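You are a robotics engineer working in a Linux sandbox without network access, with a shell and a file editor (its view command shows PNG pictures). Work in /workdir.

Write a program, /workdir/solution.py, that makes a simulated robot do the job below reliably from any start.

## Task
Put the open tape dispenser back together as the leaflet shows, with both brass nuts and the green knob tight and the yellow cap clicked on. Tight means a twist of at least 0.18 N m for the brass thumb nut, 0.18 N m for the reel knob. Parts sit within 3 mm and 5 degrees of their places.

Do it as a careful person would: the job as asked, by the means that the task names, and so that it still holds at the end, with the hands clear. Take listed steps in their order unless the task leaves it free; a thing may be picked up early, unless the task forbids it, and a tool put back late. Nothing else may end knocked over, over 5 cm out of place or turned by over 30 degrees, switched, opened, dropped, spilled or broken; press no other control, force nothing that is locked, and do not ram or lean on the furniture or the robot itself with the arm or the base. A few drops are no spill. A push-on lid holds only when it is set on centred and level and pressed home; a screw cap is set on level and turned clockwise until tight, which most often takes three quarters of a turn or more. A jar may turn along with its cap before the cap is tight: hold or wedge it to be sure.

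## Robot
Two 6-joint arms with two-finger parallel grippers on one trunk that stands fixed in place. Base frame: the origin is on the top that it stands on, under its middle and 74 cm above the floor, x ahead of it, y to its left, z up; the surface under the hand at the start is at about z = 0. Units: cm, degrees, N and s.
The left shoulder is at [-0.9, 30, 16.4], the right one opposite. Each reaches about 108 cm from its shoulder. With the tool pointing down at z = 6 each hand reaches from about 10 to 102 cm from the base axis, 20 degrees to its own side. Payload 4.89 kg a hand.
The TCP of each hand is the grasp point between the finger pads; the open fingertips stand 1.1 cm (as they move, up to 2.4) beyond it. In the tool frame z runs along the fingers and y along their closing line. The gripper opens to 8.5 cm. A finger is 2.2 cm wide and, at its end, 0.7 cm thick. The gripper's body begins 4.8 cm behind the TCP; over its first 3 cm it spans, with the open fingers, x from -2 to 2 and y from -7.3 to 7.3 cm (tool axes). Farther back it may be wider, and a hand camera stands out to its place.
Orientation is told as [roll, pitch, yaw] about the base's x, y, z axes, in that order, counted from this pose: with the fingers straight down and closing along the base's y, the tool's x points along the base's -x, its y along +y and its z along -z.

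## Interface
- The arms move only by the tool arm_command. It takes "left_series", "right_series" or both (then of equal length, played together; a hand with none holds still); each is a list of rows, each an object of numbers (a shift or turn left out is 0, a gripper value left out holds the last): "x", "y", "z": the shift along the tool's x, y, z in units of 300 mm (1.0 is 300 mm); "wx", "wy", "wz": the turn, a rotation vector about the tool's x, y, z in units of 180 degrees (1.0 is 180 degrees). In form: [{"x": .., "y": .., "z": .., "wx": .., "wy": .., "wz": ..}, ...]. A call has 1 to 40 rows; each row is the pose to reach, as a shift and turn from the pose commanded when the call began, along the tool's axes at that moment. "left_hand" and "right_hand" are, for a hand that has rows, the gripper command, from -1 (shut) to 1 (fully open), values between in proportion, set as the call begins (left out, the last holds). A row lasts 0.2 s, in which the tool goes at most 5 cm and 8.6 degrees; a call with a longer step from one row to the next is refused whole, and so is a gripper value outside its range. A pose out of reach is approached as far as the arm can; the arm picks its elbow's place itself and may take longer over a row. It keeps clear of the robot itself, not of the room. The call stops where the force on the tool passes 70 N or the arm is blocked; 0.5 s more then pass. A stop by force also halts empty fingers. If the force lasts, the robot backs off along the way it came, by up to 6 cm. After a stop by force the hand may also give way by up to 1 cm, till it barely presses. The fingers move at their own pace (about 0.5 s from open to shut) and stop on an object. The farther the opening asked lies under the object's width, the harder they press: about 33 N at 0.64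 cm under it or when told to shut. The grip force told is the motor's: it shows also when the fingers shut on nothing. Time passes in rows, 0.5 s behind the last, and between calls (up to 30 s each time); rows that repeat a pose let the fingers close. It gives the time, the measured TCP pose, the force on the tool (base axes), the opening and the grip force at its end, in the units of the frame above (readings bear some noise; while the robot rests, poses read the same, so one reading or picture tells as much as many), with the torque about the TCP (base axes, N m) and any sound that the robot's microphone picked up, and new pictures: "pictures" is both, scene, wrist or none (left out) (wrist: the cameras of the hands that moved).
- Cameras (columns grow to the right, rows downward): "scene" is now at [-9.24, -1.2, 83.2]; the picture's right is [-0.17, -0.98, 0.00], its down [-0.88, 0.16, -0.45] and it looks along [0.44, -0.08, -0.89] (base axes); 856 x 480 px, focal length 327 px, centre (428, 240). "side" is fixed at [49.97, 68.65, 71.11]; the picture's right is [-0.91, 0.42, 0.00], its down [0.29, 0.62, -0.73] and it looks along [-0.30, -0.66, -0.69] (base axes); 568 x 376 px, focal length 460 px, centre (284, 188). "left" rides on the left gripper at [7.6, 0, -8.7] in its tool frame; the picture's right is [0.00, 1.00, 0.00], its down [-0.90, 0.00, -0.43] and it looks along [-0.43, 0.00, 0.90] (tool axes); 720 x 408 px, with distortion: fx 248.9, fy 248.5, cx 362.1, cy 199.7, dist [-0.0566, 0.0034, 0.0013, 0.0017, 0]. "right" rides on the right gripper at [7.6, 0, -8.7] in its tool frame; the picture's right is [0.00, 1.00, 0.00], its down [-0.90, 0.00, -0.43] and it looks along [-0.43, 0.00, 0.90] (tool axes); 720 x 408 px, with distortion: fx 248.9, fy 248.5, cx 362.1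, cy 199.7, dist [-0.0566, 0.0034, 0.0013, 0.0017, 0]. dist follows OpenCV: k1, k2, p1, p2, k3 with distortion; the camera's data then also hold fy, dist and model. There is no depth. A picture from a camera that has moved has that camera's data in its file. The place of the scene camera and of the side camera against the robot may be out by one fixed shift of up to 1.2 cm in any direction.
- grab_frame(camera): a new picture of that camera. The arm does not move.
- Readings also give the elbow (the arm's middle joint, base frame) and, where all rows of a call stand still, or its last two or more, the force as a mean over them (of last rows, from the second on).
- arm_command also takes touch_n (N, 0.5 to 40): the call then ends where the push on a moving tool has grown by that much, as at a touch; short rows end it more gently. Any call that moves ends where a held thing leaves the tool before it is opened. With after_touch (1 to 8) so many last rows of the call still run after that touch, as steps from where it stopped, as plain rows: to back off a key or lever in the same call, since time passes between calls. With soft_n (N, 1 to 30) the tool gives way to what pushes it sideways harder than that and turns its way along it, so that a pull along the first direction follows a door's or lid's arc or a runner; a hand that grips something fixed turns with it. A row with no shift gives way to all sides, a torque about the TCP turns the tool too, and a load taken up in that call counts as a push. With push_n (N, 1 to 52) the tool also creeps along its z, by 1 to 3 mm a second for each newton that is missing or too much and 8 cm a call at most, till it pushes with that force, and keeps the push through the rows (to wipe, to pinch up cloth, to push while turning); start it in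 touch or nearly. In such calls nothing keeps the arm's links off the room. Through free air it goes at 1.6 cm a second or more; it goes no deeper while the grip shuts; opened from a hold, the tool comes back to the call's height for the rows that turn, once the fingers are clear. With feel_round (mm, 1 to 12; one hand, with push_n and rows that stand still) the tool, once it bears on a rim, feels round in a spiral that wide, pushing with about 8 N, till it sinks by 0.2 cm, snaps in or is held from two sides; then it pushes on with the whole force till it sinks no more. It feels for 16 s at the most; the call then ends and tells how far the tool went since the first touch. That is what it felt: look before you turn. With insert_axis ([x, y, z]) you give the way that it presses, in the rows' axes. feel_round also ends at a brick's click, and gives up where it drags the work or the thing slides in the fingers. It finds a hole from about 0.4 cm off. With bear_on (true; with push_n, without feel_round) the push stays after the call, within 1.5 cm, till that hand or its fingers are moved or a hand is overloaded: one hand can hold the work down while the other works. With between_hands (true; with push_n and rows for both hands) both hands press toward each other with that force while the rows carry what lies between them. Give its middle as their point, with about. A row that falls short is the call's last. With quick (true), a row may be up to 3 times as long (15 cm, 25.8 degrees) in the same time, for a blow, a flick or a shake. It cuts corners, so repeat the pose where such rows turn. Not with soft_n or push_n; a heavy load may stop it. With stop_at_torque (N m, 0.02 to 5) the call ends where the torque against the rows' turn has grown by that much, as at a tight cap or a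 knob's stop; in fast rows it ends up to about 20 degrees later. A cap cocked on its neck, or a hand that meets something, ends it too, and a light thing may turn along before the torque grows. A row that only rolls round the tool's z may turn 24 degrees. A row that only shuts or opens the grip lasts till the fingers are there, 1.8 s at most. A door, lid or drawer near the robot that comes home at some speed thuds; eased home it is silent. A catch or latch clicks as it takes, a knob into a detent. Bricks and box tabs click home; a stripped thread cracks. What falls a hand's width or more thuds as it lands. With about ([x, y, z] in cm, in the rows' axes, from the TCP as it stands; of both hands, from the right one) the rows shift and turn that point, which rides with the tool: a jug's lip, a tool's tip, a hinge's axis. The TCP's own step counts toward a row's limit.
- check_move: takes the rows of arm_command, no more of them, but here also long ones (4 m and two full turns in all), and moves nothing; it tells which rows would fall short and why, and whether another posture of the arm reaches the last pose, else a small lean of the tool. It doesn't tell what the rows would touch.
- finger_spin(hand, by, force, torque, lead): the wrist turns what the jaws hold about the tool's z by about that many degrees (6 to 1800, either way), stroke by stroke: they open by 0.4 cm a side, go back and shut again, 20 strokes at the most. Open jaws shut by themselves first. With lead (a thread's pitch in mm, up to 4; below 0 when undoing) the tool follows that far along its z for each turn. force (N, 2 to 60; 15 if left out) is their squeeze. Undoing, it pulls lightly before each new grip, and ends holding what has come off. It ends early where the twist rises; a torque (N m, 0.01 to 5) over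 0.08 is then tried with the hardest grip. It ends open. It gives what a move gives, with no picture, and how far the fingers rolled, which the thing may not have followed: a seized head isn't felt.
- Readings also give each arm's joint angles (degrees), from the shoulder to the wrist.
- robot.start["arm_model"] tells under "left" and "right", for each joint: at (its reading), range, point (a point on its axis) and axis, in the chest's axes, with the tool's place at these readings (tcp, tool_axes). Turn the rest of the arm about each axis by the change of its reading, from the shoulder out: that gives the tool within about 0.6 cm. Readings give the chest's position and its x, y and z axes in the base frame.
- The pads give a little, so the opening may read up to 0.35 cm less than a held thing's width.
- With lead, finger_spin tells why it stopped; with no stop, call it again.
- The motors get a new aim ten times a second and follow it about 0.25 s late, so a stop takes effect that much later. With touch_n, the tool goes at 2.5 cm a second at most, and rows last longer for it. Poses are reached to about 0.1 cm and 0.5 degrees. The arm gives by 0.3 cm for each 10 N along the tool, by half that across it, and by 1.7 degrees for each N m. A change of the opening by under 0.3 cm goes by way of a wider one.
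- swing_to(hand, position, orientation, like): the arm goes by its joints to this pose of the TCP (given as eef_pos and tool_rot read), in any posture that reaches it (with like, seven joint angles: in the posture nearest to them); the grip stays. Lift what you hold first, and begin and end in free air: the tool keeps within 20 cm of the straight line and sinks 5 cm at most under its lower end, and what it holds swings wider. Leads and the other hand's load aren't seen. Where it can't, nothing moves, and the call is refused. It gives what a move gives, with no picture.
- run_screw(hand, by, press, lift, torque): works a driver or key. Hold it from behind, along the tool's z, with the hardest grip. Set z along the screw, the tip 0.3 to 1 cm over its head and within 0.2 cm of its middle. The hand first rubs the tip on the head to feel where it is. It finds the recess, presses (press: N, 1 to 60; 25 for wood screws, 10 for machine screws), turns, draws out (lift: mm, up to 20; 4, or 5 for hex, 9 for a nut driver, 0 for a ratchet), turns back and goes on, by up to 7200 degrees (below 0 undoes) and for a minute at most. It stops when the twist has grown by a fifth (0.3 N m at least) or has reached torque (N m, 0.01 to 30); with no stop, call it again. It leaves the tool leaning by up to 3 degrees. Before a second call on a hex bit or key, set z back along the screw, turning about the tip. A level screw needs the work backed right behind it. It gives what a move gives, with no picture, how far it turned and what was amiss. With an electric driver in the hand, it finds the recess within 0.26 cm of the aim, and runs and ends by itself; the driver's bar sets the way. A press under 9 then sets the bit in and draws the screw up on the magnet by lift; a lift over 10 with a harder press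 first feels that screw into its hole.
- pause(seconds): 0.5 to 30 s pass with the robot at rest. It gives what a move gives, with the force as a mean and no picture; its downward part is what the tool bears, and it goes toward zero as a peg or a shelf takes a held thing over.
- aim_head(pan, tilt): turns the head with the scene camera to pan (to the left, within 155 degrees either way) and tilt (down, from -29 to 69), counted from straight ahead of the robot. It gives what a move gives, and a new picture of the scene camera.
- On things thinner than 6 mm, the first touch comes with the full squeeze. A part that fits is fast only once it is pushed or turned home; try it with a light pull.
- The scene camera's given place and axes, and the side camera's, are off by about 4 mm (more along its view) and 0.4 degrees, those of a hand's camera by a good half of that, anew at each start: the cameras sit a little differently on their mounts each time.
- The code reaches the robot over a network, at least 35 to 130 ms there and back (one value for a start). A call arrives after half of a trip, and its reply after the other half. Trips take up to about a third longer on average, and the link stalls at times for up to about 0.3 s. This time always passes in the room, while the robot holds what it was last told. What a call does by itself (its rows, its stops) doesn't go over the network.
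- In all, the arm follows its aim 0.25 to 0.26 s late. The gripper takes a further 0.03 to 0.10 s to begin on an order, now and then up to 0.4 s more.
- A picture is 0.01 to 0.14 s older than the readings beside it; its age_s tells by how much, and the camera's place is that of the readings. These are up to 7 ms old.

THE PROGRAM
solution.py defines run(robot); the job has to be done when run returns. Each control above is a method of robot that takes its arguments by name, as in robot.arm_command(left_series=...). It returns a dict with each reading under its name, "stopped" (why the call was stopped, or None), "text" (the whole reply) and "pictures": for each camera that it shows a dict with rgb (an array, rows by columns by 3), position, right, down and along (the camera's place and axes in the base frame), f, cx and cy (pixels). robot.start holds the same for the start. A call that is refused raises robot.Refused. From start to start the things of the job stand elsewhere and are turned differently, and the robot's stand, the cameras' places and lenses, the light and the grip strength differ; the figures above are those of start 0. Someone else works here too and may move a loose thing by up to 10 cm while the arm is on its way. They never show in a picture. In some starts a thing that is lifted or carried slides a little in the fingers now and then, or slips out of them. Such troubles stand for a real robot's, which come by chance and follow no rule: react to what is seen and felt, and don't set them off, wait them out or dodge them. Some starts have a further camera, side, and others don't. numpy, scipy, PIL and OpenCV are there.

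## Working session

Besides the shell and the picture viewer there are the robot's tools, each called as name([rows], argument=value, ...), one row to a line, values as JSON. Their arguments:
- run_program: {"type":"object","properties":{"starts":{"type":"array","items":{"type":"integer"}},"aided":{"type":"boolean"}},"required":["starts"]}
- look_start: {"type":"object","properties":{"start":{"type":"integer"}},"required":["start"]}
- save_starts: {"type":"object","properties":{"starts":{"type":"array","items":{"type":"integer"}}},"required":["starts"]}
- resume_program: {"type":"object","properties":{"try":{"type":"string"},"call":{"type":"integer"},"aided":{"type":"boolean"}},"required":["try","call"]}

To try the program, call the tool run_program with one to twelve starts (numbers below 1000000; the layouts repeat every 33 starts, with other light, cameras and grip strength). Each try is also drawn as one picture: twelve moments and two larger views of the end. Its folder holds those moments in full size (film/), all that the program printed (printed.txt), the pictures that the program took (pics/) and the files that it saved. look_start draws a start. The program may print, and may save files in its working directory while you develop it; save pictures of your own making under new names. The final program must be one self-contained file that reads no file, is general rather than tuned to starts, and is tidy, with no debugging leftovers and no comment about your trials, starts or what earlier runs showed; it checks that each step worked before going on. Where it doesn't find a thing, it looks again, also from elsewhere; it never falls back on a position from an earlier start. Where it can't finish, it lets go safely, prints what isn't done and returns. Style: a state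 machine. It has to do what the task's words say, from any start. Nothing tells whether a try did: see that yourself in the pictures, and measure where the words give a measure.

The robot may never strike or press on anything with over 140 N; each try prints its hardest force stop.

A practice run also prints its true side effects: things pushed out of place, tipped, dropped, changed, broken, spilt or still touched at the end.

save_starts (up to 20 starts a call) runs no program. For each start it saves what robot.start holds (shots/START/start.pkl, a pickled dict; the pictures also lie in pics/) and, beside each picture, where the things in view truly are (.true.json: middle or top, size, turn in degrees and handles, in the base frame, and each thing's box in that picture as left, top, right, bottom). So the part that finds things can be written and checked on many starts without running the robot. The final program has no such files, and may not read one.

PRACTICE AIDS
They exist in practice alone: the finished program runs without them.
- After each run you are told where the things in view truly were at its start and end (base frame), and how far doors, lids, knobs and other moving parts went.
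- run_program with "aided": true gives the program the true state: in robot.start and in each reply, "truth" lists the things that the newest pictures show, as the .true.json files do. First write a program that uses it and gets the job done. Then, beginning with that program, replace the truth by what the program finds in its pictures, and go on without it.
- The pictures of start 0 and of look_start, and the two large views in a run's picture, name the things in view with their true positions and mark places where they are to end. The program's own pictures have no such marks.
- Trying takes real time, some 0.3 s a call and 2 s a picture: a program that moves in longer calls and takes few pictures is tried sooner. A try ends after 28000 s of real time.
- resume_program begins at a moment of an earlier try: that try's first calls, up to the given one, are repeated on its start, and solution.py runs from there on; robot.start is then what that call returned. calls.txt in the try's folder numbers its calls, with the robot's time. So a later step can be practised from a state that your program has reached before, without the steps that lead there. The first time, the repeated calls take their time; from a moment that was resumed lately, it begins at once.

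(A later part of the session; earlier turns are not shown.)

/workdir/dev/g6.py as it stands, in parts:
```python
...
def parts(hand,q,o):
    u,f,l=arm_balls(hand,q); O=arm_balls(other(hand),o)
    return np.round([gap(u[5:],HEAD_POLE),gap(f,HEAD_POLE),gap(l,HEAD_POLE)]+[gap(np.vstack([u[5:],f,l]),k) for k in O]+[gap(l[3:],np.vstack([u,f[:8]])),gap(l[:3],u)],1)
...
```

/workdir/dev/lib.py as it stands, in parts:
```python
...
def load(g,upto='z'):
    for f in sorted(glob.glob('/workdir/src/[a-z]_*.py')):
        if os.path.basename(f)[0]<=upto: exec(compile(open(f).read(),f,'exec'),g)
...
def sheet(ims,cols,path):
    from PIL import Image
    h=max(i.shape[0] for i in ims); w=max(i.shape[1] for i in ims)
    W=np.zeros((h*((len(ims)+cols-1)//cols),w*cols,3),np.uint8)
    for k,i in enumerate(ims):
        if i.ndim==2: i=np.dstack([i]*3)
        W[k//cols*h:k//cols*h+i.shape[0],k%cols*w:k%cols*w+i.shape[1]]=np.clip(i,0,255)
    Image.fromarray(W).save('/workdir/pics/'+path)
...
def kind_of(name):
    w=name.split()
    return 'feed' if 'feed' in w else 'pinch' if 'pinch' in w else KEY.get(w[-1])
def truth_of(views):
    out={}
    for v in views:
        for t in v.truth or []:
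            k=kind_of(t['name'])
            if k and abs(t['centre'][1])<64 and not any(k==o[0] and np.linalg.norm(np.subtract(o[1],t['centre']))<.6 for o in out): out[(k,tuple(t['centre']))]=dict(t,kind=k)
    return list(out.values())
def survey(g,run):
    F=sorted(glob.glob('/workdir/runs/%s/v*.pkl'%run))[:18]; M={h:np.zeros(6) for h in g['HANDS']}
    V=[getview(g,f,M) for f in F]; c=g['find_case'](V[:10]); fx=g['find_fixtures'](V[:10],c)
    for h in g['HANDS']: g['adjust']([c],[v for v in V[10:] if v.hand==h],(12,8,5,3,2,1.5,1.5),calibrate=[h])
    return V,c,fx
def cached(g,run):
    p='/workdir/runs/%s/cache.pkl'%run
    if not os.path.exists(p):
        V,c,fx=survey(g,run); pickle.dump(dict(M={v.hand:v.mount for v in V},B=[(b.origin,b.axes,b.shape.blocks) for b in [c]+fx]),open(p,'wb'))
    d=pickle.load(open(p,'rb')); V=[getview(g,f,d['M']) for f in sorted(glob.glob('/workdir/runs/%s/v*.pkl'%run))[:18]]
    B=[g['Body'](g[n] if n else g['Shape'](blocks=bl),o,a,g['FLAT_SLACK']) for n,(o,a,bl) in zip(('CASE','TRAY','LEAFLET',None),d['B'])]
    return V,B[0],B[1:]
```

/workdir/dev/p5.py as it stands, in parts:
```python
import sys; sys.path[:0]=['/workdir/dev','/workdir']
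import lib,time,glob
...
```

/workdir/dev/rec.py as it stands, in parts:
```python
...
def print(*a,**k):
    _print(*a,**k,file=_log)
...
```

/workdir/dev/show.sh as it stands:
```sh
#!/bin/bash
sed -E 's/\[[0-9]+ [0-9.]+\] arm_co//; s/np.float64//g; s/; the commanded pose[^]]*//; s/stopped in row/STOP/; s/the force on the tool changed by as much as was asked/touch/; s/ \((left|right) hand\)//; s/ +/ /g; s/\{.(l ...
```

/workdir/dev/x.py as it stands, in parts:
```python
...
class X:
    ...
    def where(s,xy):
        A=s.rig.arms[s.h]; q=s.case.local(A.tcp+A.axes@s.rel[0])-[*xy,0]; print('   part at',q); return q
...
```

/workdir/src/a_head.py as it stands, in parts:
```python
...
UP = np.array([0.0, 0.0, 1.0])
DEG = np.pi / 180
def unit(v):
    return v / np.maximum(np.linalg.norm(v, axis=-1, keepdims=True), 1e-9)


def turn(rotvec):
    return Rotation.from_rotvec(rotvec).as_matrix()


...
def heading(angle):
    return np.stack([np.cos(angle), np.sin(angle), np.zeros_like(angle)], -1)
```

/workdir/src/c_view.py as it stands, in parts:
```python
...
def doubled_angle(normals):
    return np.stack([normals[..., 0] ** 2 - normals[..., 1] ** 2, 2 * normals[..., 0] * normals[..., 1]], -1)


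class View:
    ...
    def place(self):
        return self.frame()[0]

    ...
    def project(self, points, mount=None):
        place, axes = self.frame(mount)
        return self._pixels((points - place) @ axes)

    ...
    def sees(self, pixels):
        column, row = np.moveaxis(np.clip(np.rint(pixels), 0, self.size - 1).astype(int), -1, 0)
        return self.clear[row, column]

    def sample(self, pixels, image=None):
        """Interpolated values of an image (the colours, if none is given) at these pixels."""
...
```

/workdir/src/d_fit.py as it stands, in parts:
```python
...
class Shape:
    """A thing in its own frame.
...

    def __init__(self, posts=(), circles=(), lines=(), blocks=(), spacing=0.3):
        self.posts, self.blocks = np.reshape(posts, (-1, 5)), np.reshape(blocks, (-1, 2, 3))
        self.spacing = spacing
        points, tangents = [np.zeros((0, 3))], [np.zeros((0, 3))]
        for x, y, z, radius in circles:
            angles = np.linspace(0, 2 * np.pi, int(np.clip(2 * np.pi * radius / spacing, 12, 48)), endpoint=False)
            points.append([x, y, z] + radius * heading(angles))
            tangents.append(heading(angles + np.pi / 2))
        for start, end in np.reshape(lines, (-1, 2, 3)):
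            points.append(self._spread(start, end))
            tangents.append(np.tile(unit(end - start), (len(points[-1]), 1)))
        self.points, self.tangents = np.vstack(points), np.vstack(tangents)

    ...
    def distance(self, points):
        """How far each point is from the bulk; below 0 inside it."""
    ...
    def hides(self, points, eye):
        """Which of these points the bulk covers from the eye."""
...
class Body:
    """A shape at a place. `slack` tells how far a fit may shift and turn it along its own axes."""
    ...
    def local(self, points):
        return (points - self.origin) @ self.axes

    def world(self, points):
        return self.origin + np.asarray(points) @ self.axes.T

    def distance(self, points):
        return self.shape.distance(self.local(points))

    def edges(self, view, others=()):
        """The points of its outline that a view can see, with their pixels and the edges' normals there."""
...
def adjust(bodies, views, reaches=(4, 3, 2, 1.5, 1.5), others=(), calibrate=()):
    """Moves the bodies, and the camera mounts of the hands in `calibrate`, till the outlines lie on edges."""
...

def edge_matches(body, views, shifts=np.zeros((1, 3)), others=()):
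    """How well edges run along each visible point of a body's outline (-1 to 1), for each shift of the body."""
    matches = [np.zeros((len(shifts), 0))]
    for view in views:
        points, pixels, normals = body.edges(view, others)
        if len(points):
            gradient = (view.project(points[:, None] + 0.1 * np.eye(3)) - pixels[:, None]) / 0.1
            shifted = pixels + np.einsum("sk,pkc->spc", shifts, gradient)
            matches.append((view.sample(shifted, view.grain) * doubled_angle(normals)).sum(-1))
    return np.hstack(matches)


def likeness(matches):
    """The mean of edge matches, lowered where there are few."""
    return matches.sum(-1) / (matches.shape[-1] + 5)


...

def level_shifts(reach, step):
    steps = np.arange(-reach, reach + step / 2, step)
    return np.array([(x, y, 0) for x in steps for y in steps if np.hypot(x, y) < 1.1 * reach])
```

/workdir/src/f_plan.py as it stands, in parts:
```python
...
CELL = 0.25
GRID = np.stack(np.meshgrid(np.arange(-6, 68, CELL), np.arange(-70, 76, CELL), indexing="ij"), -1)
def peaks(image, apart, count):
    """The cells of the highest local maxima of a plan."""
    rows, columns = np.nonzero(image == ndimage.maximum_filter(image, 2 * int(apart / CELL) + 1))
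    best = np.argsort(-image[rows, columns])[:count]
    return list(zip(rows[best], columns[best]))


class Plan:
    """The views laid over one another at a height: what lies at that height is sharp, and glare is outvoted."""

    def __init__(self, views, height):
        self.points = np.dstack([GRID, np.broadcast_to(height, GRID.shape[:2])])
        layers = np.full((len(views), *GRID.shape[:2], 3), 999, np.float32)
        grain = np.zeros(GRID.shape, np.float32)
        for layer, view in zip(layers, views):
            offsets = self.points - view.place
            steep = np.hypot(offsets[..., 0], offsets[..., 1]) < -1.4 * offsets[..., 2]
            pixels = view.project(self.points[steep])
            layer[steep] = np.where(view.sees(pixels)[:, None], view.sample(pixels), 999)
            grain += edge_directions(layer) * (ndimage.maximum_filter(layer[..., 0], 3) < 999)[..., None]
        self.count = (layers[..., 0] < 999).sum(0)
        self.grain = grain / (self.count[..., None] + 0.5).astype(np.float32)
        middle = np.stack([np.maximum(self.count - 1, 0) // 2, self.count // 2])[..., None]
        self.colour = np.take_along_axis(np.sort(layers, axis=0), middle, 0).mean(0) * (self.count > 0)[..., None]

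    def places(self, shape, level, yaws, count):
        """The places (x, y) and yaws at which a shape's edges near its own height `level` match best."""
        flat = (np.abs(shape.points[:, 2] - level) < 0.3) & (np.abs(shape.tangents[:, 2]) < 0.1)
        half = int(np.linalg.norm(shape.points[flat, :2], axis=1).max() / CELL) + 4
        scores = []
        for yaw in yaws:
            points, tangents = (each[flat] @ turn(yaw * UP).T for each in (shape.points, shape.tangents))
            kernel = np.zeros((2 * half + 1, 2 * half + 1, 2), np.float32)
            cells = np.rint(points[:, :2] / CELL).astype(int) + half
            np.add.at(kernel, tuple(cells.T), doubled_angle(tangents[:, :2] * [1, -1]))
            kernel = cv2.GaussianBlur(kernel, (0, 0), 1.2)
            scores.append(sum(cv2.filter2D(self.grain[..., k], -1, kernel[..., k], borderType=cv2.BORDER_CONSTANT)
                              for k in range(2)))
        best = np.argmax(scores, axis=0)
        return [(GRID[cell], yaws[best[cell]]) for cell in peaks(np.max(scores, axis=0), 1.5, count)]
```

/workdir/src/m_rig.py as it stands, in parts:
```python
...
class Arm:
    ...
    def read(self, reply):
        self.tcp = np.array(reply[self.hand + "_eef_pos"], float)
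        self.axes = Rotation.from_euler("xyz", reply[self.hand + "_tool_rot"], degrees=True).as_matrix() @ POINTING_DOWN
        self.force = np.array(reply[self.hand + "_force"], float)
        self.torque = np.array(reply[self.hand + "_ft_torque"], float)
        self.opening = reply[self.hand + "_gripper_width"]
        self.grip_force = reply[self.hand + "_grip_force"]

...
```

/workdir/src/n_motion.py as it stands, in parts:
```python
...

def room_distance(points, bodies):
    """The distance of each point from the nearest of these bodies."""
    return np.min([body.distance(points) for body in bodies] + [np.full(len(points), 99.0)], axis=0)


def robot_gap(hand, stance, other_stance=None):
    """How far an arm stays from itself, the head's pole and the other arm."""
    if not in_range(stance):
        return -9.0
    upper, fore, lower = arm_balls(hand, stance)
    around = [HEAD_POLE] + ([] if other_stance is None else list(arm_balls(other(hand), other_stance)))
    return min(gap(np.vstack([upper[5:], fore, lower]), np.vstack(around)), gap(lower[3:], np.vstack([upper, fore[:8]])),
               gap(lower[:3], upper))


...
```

View /workdir/pics/a.png

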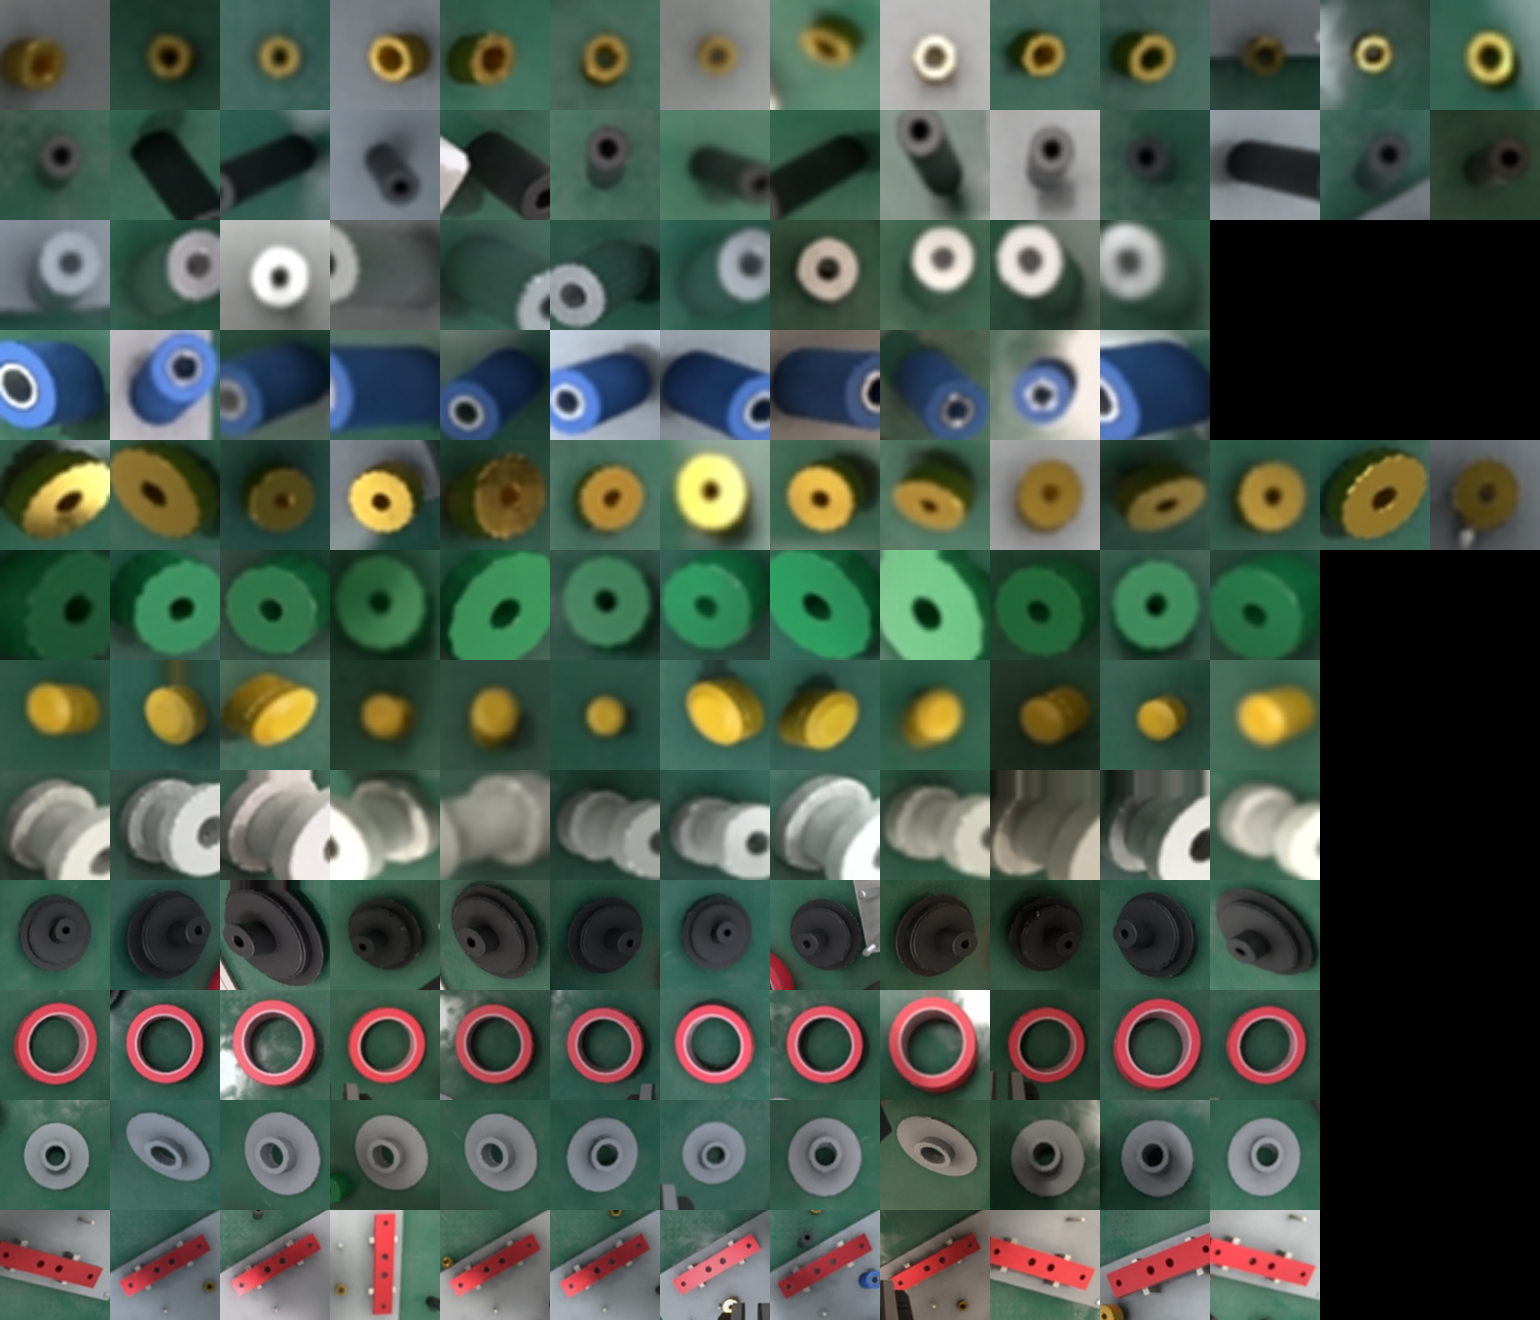

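```bash
cd /workdir && cat > src/e_things.py <<'E'


# ---------------------------------------------------------------- the dispenser and its surroundings

def rectangle(half_x, half_y, z, trim=0.0):
    corners = np.array([[half_x, half_y, z], [-half_x, half_y, z], [-half_x, -half_y, z], [half_x, -half_y, z]])
    return [(a + trim * unit(b - a), b - trim * unit(b - a)) for a, b in zip(corners, np.roll(corners, -1, 0))]


def turned(steps, rims):
    """A round shape from its steps (radius, foot, top) and its rims (height, radius)."""
    return Shape([(0, 0, *step) for step in steps], [(0, 0, *rim) for rim in rims])


def tube(radius, height, bore):
    return turned([(radius, 0, height)], itertools.product((0, height), (radius, bore)))


@dataclass(frozen=True, eq=False)
class Kind:
    """One sort of part, standing on its foot."""
    name: str
    shape: Shape
    radius: float
    height: float
    width: float            # between the pads
    hold: float             # height of the fingertips over its foot
    face: tuple             # radius and height of a ring on its plainest upper face
    tone: tuple             # that face's colour, as `tone` gives it
    spread: tuple = (0.45, 0.15, 0.15)
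    rolls: bool = True      # it can come to rest on its side
    one_way: bool = False   # its two ends differ

    @property
    def middle(self):
        return self.height / 2 * UP


BUSH = Kind("bush", tube(0.8, 0.9, 0.43), 0.8, 0.9, 1.6, 0.2, (0.62, 0.9), (4.8, 0.1, -0.5), (0.6, 0.15, 0.3))
PINCH = Kind("pinch roller", tube(1.19, 3.0, 0.43), 1.19, 3.0, 2.4, 1.0, (0.9, 3.0), (4.7, -0.3, 0.38), (0.6, 0.25, 0.2))
FEED = Kind("feed roller", tube(1.16, 3.0, 0.43), 1.16, 3.0, 2.36, 1.0, (0.8, 3.0), (5.3, 0, 0))
SLEEVE = Kind("sleeve", tube(0.77, 4.0, 0.34), 0.77, 4.0, 1.55, 1.6, (0.55, 4.0), (4.2, -0.04, -0.03))
BAR = Kind("bridge bar", Shape([], [(0, y, 0.6, radius) for y, radius in ((-5.6, 0.35), (-1.23, 0.44), (1.23, 0.44), (5.6, 0.35))],
                               rectangle(1.3, 6.8, 0.6, trim=0.2), [([-1.3, -6.8, 0], [1.3, 6.8, 0.6])]),
           6.9, 0.6, 2.6, -0.2, (0.6, 0.6), (4.7, 1.0, 0.08), (0.45, 0.35, 0.2), rolls=False)
NUT = Kind("thumb nut", tube(1.25, 1.5, 0.35), 1.25, 1.5, 2.55, 0.4, (0.8, 1.5), (4.8, 0.17, -0.72), (0.6, 0.17, 0.35))
SPOOL = Kind("guide spool", turned([(1.3, 3.3, 3.9), (0.85, 0.6, 3.3), (1.3, 0, 0.6)], itertools.product((0, 3.9), (1.3, 0.43))),
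             1.3, 3.9, 2.6, 0.3, (0.85, 3.9), (5.35, 0, -0.02))
CAP = Kind("cap", turned([(0.8, 0, 1.2), (0.55, 1.2, 1.5)], [(1.2, 0.8), (0, 0.8), (0, 0.39)]),
           0.8, 1.5, 1.6, 0.35, (0.35, 1.5), (4.9, 0.2, -0.98), (0.45, 0.15, 0.25), one_way=True)
HUB = Kind("reel hub", turned([(1.29, 2.43, 4.6), (3.53, 2.14, 2.43), (3.75, 1.24, 2.14), (4.58, 0.95, 1.24), (1.29, 0, 0.95)],
                              [(4.6, 1.29), (4.6, 0.43), (2.43, 3.53), (1.24, 4.58)]),
           4.58, 4.6, 2.58, 2.75, (3.0, 1.24), (4.33, 0, 0), rolls=False, one_way=True)
ROLL = Kind("tape roll", turned([(5.27, 0, 2.0)], [(2.0, 5.25), (2.0, 3.83), (0, 5.27)]),
            5.27, 2.0, 1.6, 1.2, (4.7, 2.0), (4.8, 1.0, 0.18), (0.45, 0.35, 0.2), rolls=False)
FLANGE = Kind("reel flange", turned([(1.95, 0.3, 1.5), (4.6, 0, 0.3)], [(1.5, 1.92), (1.5, 1.33), (0.3, 4.6)]),
              4.6, 1.5, 3.94, 0.55, (3.2, 0.3), (4.95, -0.02, 0.03), rolls=False, one_way=True)
KNOB = Kind("reel knob", tube(1.71, 1.6, 0.44), 1.71, 1.6, 3.5, 0.4, (1.1, 1.6), (4.65, -0.75, -0.43), (0.45, 0.3, 0.13))


@dataclass(frozen=True)
class Shaft:
    """A shaft or stud, in the frame of the case."""
    name: str
    x: float
    y: float
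    radius: float
    tip: float


PLATE, CASE_RIM = 5.0, 4.55
PINCH_SHAFT, FEED_SHAFT = Shaft("pinch shaft", -7.8, 1.23, 0.39, 9.55), Shaft("feed shaft", -7.8, -1.23, 0.39, 9.55)
PINCH_STUD, FEED_STUD = Shaft("pinch-side stud", -7.8, 5.6, 0.29, 10.9), Shaft("feed-side stud", -7.8, -5.6, 0.29, 10.9)
GUIDE, SPINDLE = Shaft("guide shaft", -2.6, -5.0, 0.39, 9.85), Shaft("spindle", 5.0, 1.4, 0.39, 11.1)
SHAFTS = (PINCH_SHAFT, FEED_SHAFT, PINCH_STUD, FEED_STUD, GUIDE, SPINDLE)
ROW = Shaft("row of shafts", -7.8, 0.0, 0.0, 10.9)
CASE = Shape([(shaft.x, shaft.y, shaft.radius, PLATE, shaft.tip - 0.16) for shaft in SHAFTS],
             [(shaft.x, shaft.y, shaft.tip, 0.08 + 0.4 * shaft.radius) for shaft in SHAFTS]
             + [(shaft.x, shaft.y, PLATE, shaft.radius) for shaft in SHAFTS],
             rectangle(10.68, 7.6, CASE_RIM, trim=1.0),
             [([-10.2, -7.15, 0], [10.2, 7.15, PLATE]), ([-10.68, -7.6, 0], [10.68, 7.6, CASE_RIM])])


@dataclass(frozen=True)
class Step:
    """One step of the leaflet: a part goes down a shaft till its foot is at the height of its seat."""
    kind: Kind
    shaft: Shaft
    seat: float
    pitch_mm: float = 0.0

    def __str__(self):
        return f"{self.kind.name} on the {self.shaft.name}"


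STEPS = (Step(BUSH, PINCH_SHAFT, PLATE), Step(BUSH, FEED_SHAFT, PLATE), Step(PINCH, PINCH_SHAFT, 5.9),
         Step(FEED, FEED_SHAFT, 5.9), Step(SLEEVE, PINCH_STUD, PLATE), Step(SLEEVE, FEED_STUD, PLATE),
         Step(BAR, ROW, 9.0), Step(NUT, PINCH_STUD, 9.6, 1.0), Step(NUT, FEED_STUD, 9.6, 1.0),
         Step(SPOOL, GUIDE, PLATE), Step(CAP, GUIDE, 8.97), Step(HUB, SPINDLE, PLATE), Step(ROLL, SPINDLE, 6.25),
         Step(FLANGE, SPINDLE, 8.25), Step(KNOB, SPINDLE, 9.7, 1.25))

TRAY_TOP, BAR_REST, BIN_TOP = 0.8, 2.0, 13.0
TRAY = Shape([(1.0, y, 0.3, TRAY_TOP, 2.3) for y in (3.0, 8.6)], [], rectangle(10.0, 12.5, TRAY_TOP, trim=0.5),
             [([-10, -12.5, 0], [10, 12.5, TRAY_TOP])] + [([4.9, y - 0.5, 0], [8.7, y + 0.5, BAR_REST]) for y in (-3.4, 3.4)])
LEAFLET_RISE = np.array([np.cos(54 * DEG), 0, np.sin(54 * DEG)])
LEAFLET = Shape([], [], [([0, y, 0], [0, y + 14, 0]) for y in (-21, -7, 7)]
                + [([0, y, 0], [0, y, 0] + 20 * LEAFLET_RISE) for y in (-21, 21)],
                [([x, -21, 0], [20, 21, z]) for x, _, z in np.arange(0.3, 33.5, 1.0)[:, None] * LEAFLET_RISE]
                + [([20, -150, 0], [40, 150, 150])])
E
python3 - <<'E'
p='/workdir/src/f_plan.py'; s=open(p).read()
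a=s.index('    def places')
s=s[:a]+'''    def match(self, shape, level, yaws=(0.0,)):
        """For each cell, how well a shape's edges near its own height `level` fit there at best, and at which yaw."""
        flat = (np.abs(shape.points[:, 2] - level) < 0.35) & (np.abs(shape.tangents[:, 2]) < 0.1)
        scores = []
        for yaw in yaws:
            points, tangents = (each[flat] @ turn(yaw * UP).T for each in (shape.points, shape.tangents))
            normals = doubled_angle(tangents[:, :2] * [1, -1])
            scores.append(sum(mean_over(self.grain[..., k], points, normals[:, k]) for k in range(2)))
        return np.max(scores, axis=0), np.take(yaws, np.argmax(scores, axis=0))
'''
s=s.replace('''class Plan:''','''def mean_over(image, points, weights=1.0):
    """For each cell of a plan, the weighted mean of the plan at these offsets from it."""
    half = int(np.abs(points[:, :2]).max() / CELL) + 4
    kernel = np.zeros((2 * half + 1, 2 * half + 1), np.float32)
    np.add.at(kernel, tuple(np.rint(points[:, :2].T / CELL).astype(int) + half), weights / len(points))
    kernel = cv2.GaussianBlur(kernel, (0, 0), 0.5 + half / 70)
    return cv2.filter2D(image.astype(np.float32), -1, kernel, borderType=cv2.BORDER_CONSTANT)


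class Plan:''')
s=s.replace("        self.points = np.dstack","        points = np.dstack").replace("self.points - view","points - view").replace("self.points[steep]","points[steep]")
open(p,'w').write(s)
E
cat > src/g_find.py <<'E'


# ---------------------------------------------------------------- finding things

FLAT_SLACK = (1, 1, 0, 0, 0, 0.1)
RING = heading(np.arange(12) * 30 * DEG)


def find_flat(shape, level, plan, views, yaws, count, flips=(0.0,), others=()):
    """The best place for a shape that stands on the bench and has straight edges at a known height."""
    score, yaw = plan.match(shape, level, yaws)
    bodies = [Body(shape, [*GRID[cell], 0], turn((yaw[cell] + flip) * UP), FLAT_SLACK)
              for cell in peaks(score, 1.5, count) for flip in flips]
    for body in bodies:
        adjust([body], views, (6, 4, 2.5, 1.5), others)
    return max(bodies, key=lambda body: likeness(body, views, others))


def find_case(shape, views):
    return find_flat(shape, CASE_RIM, Plan(views, CASE_RIM), views, np.arange(0, 180, 3) * DEG, 4, (0.0, np.pi))


def find_fixtures(views, case):
    """The tray, the leaflet with the wall behind it, and the blue bin if there is one."""
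    plan, yaws = Plan(views, TRAY_TOP / 2), np.arange(-21, 22, 1.5) * DEG
    fixtures = [find_flat(TRAY, TRAY_TOP, plan, views, yaws, 3, others=[case]),
                find_flat(LEAFLET, 0, plan, views, yaws, 10, others=[case])]
    red, green, blue = np.moveaxis(plan.colour, -1, 0)
    bulk = ndimage.binary_opening((blue > 1.5 * red) & (blue > 1.15 * green), np.ones((17, 17)))
    if bulk.any():
        low, high = GRID[bulk].min(0) - 1.5, GRID[bulk].max(0) + 1.5
        fixtures.append(Body(Shape(blocks=[([*low, 0], [*np.where(high > GRID[-1, -1], high + 15, high), BIN_TOP])]), np.zeros(3)))
    return fixtures


def tone(colour):
    """Brightness, red against green and blue against green, as logarithms."""
    red, green, blue = np.moveaxis(np.log(colour + 12), -1, 0)
    return np.stack([(red + green + blue) / 3, red - green, blue - green], -1)


def colour_fit(kind, colour, leeway=1.0):
    """From 1 for the colour of this kind of part down to 0."""
    return 1 / (1 + (((tone(colour) - kind.tone) / kind.spread) ** 2).sum(-1) ** 2 / (5 * leeway ** 4))


class Part(Body):
    """A part at a place."""

    def __init__(self, kind, centre, axes=np.eye(3)):
        super().__init__(kind.shape, centre - axes @ kind.middle, axes, (1, 1, 0, 0, 0, 0.1 * (kind is BAR)))
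        self.kind, self.score = kind, 0.0
        if self.tipped:
            self.slack = np.array([0.3, 1, 1, 0.2, 0.2, 0])

    @classmethod
    def resting(cls, kind, place, floor, yaw=0.0, tilt=0.0):
        rise = kind.height / 2 * abs(np.cos(tilt)) + kind.radius * np.sin(tilt)
        return cls(kind, np.array([*place[:2], floor + rise]), turn(yaw * UP) @ turn([0, tilt, 0]))

    @property
    def centre(self):
        return self.world(self.kind.middle)

    @property
    def tilt(self):
        return np.arccos(np.clip(self.axes[2, 2], -1, 1))

    @property
    def tipped(self):
        return 8 * DEG < self.tilt < 172 * DEG

    def rate(self, views, others):
        """Notes and returns how much the pictures look like this part, by its edges and its colour."""
        radius, height = self.kind.face
        ring = self.world(radius * RING + height * UP)
        if self.tilt > 60 * DEG:
            ring = self.centre + 0.4 * RING + 0.7 * self.kind.radius * UP
        colours = [np.zeros((0, 3))]
        for view in views:
            pixels = view.project(ring)
            hidden = np.any([body.shape.hides(body.local(ring), body.local(view.place)) for body in others], axis=0)
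            colours.append(view.sample(pixels)[view.sees(pixels) & ~hidden])
        colours = np.vstack(colours)
        fit = colour_fit(self.kind, np.median(colours, axis=0), 1.3 if self.tipped else 1.0) if len(colours) else 0.0
        self.score = likeness(self, views, others) - 0.4 * (1 - fit)
        return self.score


class Scene:
    """Where the case, the fixtures and the loose parts are."""

    def __init__(self, case, fixtures):
        self.case, self.fixtures, self.parts = case, fixtures, []

    def bodies(self, near, reach, without=None):
        """The case, the fixtures, and the loose parts near a place."""
        return [self.case, *self.fixtures] + [part for part in self.parts if part is not without
                                              and np.linalg.norm((part.centre - near)[:2]) < reach + part.kind.radius]

    def floor(self, places):
        """The height of the bench, the tray or the case's plate at these places."""
        points = np.concatenate([places[..., :2], np.zeros_like(places[..., :1])], -1)
        on_tray, on_case = ((np.abs(body.local(points)[..., :2]) < body.shape.blocks[0, 1, :2]).all(-1)
                            for body in (self.fixtures[0], self.case))
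        return np.where(on_case, PLATE, np.where(on_tray, TRAY_TOP, 0.0))

    def stances(self, kind, place, yaw):
        """The ways in which a part could rest at a place, the likelier ones first."""
        floor, yaws = float(self.floor(place)), np.arange(12) * 30 * DEG
        if kind is BAR:
            yield [Part.resting(kind, place, foot, yaw) for foot in {floor, BAR_REST if floor == TRAY_TOP else floor}]
            return
        yield [Part.resting(kind, place, floor, 0, tilt) for tilt in (0, np.pi)[:1 + (kind is CAP)]]
        if kind.rolls:
            around = self.floor(place + np.hypot(kind.radius, kind.height / 2) * RING[:, :2])
            tipped = [Part.resting(kind, place, floor, each, np.pi / 2) for each in (yaws if kind.one_way else yaws / 2)]
            if np.ptp(around) == TRAY_TOP:
                tilts = (20, 42, 65) if kind.height < 2 else (78,)
                tipped += [Part.resting(kind, place, 0, each, tilt * DEG) for each in yaws for tilt in tilts]
            yield tipped

    def recognise(self, kind, place, yaw, views, reach=0.6):
        """The part of this kind, in whatever stance, that the views show best near a place."""
        views = [view for view in views if np.linalg.norm(view.place[:2] - place) < 1.3 * view.place[2]]
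        others, found = [self.case], []
        for guesses in self.stances(kind, place, yaw):
            scores = [snap(guess, views, level_shifts(reach, 0.15), others) for guess in guesses]
            for index in np.argsort(scores)[-3:]:
                adjust([guesses[index]], views, (2.5, 1.5, 1.5), others)
                guesses[index].rate(views, others)
                found.append(guesses[index])
            if max(part.score for part in found) > 0.62:
                break
        return max(found, key=lambda part: part.score)

    def find_parts(self, kinds, views):
        """Finds one loose part for each entry of `kinds`, as far as the views show them."""
        floor = self.floor(GRID)
        above = np.dstack([GRID, floor + 0.3]).reshape(-1, 3)[:, None].reshape(*floor.shape, 3)[::2, ::2].reshape(-1, 3)
        free = room_distance(above, [self.case, *self.fixtures[1:]]).reshape(floor[::2, ::2].shape) > 0.25
        free = np.kron(free, np.ones((2, 2)))[:floor.shape[0], :floor.shape[1]]
        plan_at = functools.lru_cache(maxsize=None)(lambda level: Plan(views, floor + level))
        candidates = []
        for kind in dict.fromkeys(kinds):
            radius, height = kind.face
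            outlines = [(kind.shape, height, height, radius, np.arange(0, 180, 5) * DEG if kind is BAR else (0.0,))]
            if kind.rolls:
                side = Shape(lines=rectangle(kind.height / 2, kind.radius, 0))
                outlines.append((side, 0, kind.radius, 0.4, np.arange(0, 180, 20) * DEG))
            places = []
            for shape, level, lift, radius, yaws in outlines:
                plan = plan_at(min((0.8, 1.5, 2.0, 3.0, 4.0), key=lambda each: abs(each - lift)))
                score, yaw = plan.match(shape, level, yaws)
                score = (score + 0.05) * mean_over(colour_fit(kind, plan.colour, 1.2), radius * RING) * free
                places += [(GRID[cell], yaw[cell]) for cell in peaks(score, 1.0, kinds.count(kind) + 2)
                           if all(np.linalg.norm(GRID[cell] - place) > 0.6 for place, _ in places)]
            candidates += [self.recognise(kind, place, yaw, views) for place, yaw in places]
        self.candidates = candidates
        self.parts, wanted = [], list(kinds)
        for part in sorted(candidates, key=lambda part: -part.score - 0.04 * min(part.kind.radius, 5)):
            if part.score > 0.25 and part.kind in wanted and not any(overlap(part, found) for found in self.parts):
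                self.parts.append(part)
                wanted.remove(part.kind)


def overlap(a, b):
    return any(one.kind is not ROLL and one.distance(two.centre[None] + [0, 0, 1] * np.arange(-2, 3)[:, None]).min() < 0.3
               for one, two in ((a, b), (b, a)))


def room_distance(points, bodies):
    """The distance of each point from the nearest of these bodies."""
    return np.min([body.distance(points) for body in bodies] + [np.full(len(points), 99.0)], axis=0)
E
python3 - <<'E'
p='/workdir/src/n_motion.py'; s=open(p).read()
a=s.index('def room_distance'); b=s.index('def robot_gap'); s=s[:a]+s[b:]; open(p,'w').write(s)
p='/workdir/src/d_fit.py'; s=open(p).read()
a=s.index('def edge_matches'); b=s.index('def level_shifts')
s=s[:a]+'''def likeness(body, views, others=(), shifts=None):
    """How well edges run along a body's visible outline (up to 1); with shifts of the body, for each of them."""
    tried = np.zeros((1, 3)) if shifts is None else shifts
    total, count = np.zeros(len(tried)), 5
    for view in views:
        points, pixels, normals = body.edges(view, others)
        if len(points):
            gradient = (view.project(points[:, None] + 0.1 * np.eye(3)) - pixels[:, None]) / 0.1
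            shifted = pixels + np.tensordot(tried, gradient, (1, 1))
            total += (view.sample(shifted, view.grain) * doubled_angle(normals)).sum((1, 2))
            count += len(points)
    return total[0] / count if shifts is None else total / count


def snap(body, views, shifts, others=()):
    """Moves a body by the best of these shifts and returns its likeness there."""
    scores = likeness(body, views, others, shifts)
    body.origin = body.origin + shifts[scores.argmax()]
    return scores.max()


'''+s[b:]
s=s.replace("circles=(), lines=(), blocks=(), spacing=0.3):","circles=(), lines=(), blocks=(), spacing=0.3):")
open(p,'w').write(s)
p='/workdir/dev/lib.py'; s=open(p).read()
s=s.replace("g['find_case'](V[:10])","g['find_case'](g['CASE'],V[:10])")
s+='''
def short(k): return kind_of(k.name)
'''
open(p,'w').write(s)
E
cat > dev/p6.py <<'E'
import sys; sys.path[:0]=['/workdir/dev','/workdir']
import lib,time,glob
lib.load(globals(),'g')
for r in sys.argv[1:]:
    V,c,fx=lib.cached(globals(),r); T=[t for t in lib.truth_of(V) if t['kind']!='case']; S=Scene(c,fx); t0=time.time()
    S.find_parts([s.kind for s in STEPS],V[:10]); out=[]; sc=[]; err=[]
    for t in T:
        m=[p for p in S.parts if lib.short(p.kind)==t['kind'] and np.linalg.norm(p.centre-t['centre'])<.6]
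        if not m: out.append(('MISS',t['kind'],t['centre'],t['tilt'],[(lib.short(p.kind),round(p.score,2),round(p.tilt/DEG)) for p in S.candidates if np.linalg.norm((p.centre-t['centre'])[:2])<1.2])); continue
        p=m[0]; sc.append((round(p.score,2),t['kind'])); err.append(np.linalg.norm(p.centre-t['centre']))
        if t['tilt']>3 or p.tilt>.1: out.append(('tilt',t['kind'],t['tilt'],round(p.tilt/DEG),t['yaw'],round(np.arctan2(p.axes[1,2],p.axes[0,2])/DEG),round(p.score,2)))
    F=sorted([(round(p.score,2),lib.short(p.kind),round(p.tilt/DEG),[t['kind'] for t in T if np.linalg.norm((p.centre-t['centre'])[:2])<1.2] or list(p.centre.round())) for p in S.candidates if not any(lib.short(p.kind)==t['kind'] and np.linalg.norm(p.centre-t['centre'])<1 for t in T)],key=lambda x:-x[0])[:3]
    print(str((r[-2:],round(time.time()-t0),'err %.2f'%max(err),'low',sorted(sc)[:2],'false',F,out)).replace('np.float64','').replace("'",'').replace('(','').replace(')',''))
E
ls runs | grep ^023 | OMP_NUM_THREADS=1 xargs -n6 -P2 python3 dev/p6.py
```

```text
33, 24, err 0.37, low, [0.47, hub, 0.55, pinch], false, [0.57, bush, 0, [cap], 0.47, feed, 81, [-1.0, 65.0, 1.0], 0.41, feed, 0, [spool]], [tilt, feed, 90, 88, 90.0, 1, 0.58]
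36, 25, err 0.20, low, [0.53, hub, 0.61, sleeve], false, [0.66, bush, 0, [cap], 0.48, feed, 0, [spool], 0.47, spool, 0, [feed]], [tilt, pinch, 90, 91, 10.0, 100, 0.63]
38, 21, err 0.13, low, [0.53, hub, 0.58, sleeve], false, [0.51, bush, 0, [cap], 0.45, spool, 0, [feed], 0.43, pinch, 0, [feed]], []
40, 21, err 0.20, low, [0.48, hub, 0.65, nut], false, [0.48, spool, 0, [feed], 0.47, bush, 0, [cap], 0.47, feed, 0, [spool]], []
42, 24, err 0.43, low, [0.46, hub, 0.47, bush], false, [0.57, feed, 0, [spool], 0.47, cap, 21, [bush], 0.45, bush, 0, [cap]], [tilt, bush, 41, 12, -27.0, -156, 0.47]
44, 20, err 0.15, low, [0.51, hub, 0.62, sleeve], false, [0.59, bush, 0, [cap], 0.58, feed, 0, [spool], 0.43, feed, 77, [4.0, 68.0, 1.0]], []
50, 24, err 0.46, low, [0.46, hub, 0.46, sleeve], false, [0.44, bar, 0, [41.0, 46.0, 2.0], 0.44, hub, 0, [roll], 0.4, bush, 0, [cap]], [tilt, bush, 0, 25, -88.0, -71, 0.65, tilt, sleeve, 90, 98, 91.0, 4, 0.52, tilt, sleeve, 90, 94, 4.0, 94, 0.46]
51, 25, err 0.19, low, [0.51, hub, 0.56, knob], false, [0.61, bush, 0, [cap], 0.48, cap, 0, [bush], 0.45, bar, 0, [41.0, 23.0, 2.0]], [tilt, sleeve, 90, 96, -176.0, 95, 0.6]
52, 22, err 0.24, low, [0.54, hub, 0.55, sleeve], false, [0.56, feed, 0, [spool], 0.53, bush, 0, [cap], 0.51, spool, 0, [feed]], []
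54, 20, err 0.17, low, [0.45, hub, 0.55, sleeve], false, [0.54, spool, 0, [feed], 0.47, feed, 0, [spool], 0.46, bush, 0, [cap]], [tilt, sleeve, 90, 92, -167.0, 103, 0.55]
59, 24, err 0.19, low, [0.44, bush, 0.53, hub], false, [0.61, bush, 0, [cap], 0.45, feed, 0, [spool], 0.42, feed, 77, [5.0, 67.0, 1.0]], [tilt, bush, 43, 51, 15.0, -87, 0.44]
63, 23, err 0.25, low, [0.44, bush, 0.52, nut], false, [0.6, feed, 0, [spool], 0.58, bush, 0, [cap], 0.54, spool, 0, [feed]], [tilt, bush, 43, 16, -52.0, -139, 0.44]
```

```bash
cd /workdir && cat > dev/p7.py <<'E'
import sys; sys.path[:0]=['/workdir/dev','/workdir']
import lib,time,glob
lib.load(globals(),'g')
ims=[]
for r in ('023_start42','023_start59','023_start63'):
    V,c,fx=lib.cached(globals(),r); t=[t for t in lib.truth_of(V) if t['kind']=='bush' and t['tilt']>3][0]; C=np.array(t['centre']); print(t, fx[0].local(C))
    W=sorted([v for v in V if v.sees(v.project(C)) and not c.shape.hides(c.local(C[None]),c.local(v.place))[0]],key=lambda v:np.linalg.norm(v.place-C))[:7]
    best=max(((snap(p,W,level_shifts(.3,.1)),yaw,p) for yaw in range(0,360,10) for p in [Part.resting(BUSH,C,0,yaw*DEG,t['tilt']*DEG)]),key=lambda x:x[0]); print(best[:2])
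    for v in W:
        p=v.project(C); s=int(2.2*249/np.linalg.norm(v.place-C)); z=220/(2*s); im=cv2.resize(cv2.getRectSubPix(v.rgb,(2*s,2*s),tuple(map(float,p))),(220,220),interpolation=cv2.INTER_CUBIC)
        for q in (best[2].edges(v)[1]-p)*z+109.5: cv2.circle(im,tuple(map(int,q)),1,(255,0,0),-1)
        ims.append(im)
lib.sheet(ims,7,'a.png')
E
python3 dev/p7.py
```

```text
{'name': 'brass bush', 'centre': [44.5, 37.8, 0.8], 'size': [1.6, 1.6, 0.9], 'yaw': -27.0, 'tilt': 41, 'foot_top_z': [-0.2, 1.9], 'kind': 'bush'} [10.894  5.813  0.8  ]
(np.float64(0.43462422904951836), 180)
{'name': 'brass bush', 'centre': [39.5, 8.9, 0.8], 'size': [1.6, 1.6, 0.9], 'yaw': 15.0, 'tilt': 43, 'foot_top_z': [-0.2, 1.9], 'kind': 'bush'} [  5.842 -13.113   0.8  ]
(np.float64(0.6508280274304292), 250)
{'name': 'brass bush', 'centre': [44.4, 17.4, 0.9], 'size': [1.6, 1.6, 0.9], 'yaw': -52.0, 'tilt': 43, 'foot_top_z': [-0.2, 2.0], 'kind': 'bush'} [10.641 -4.313  0.9  ]
(np.float64(0.4425386913742491), 170)
```

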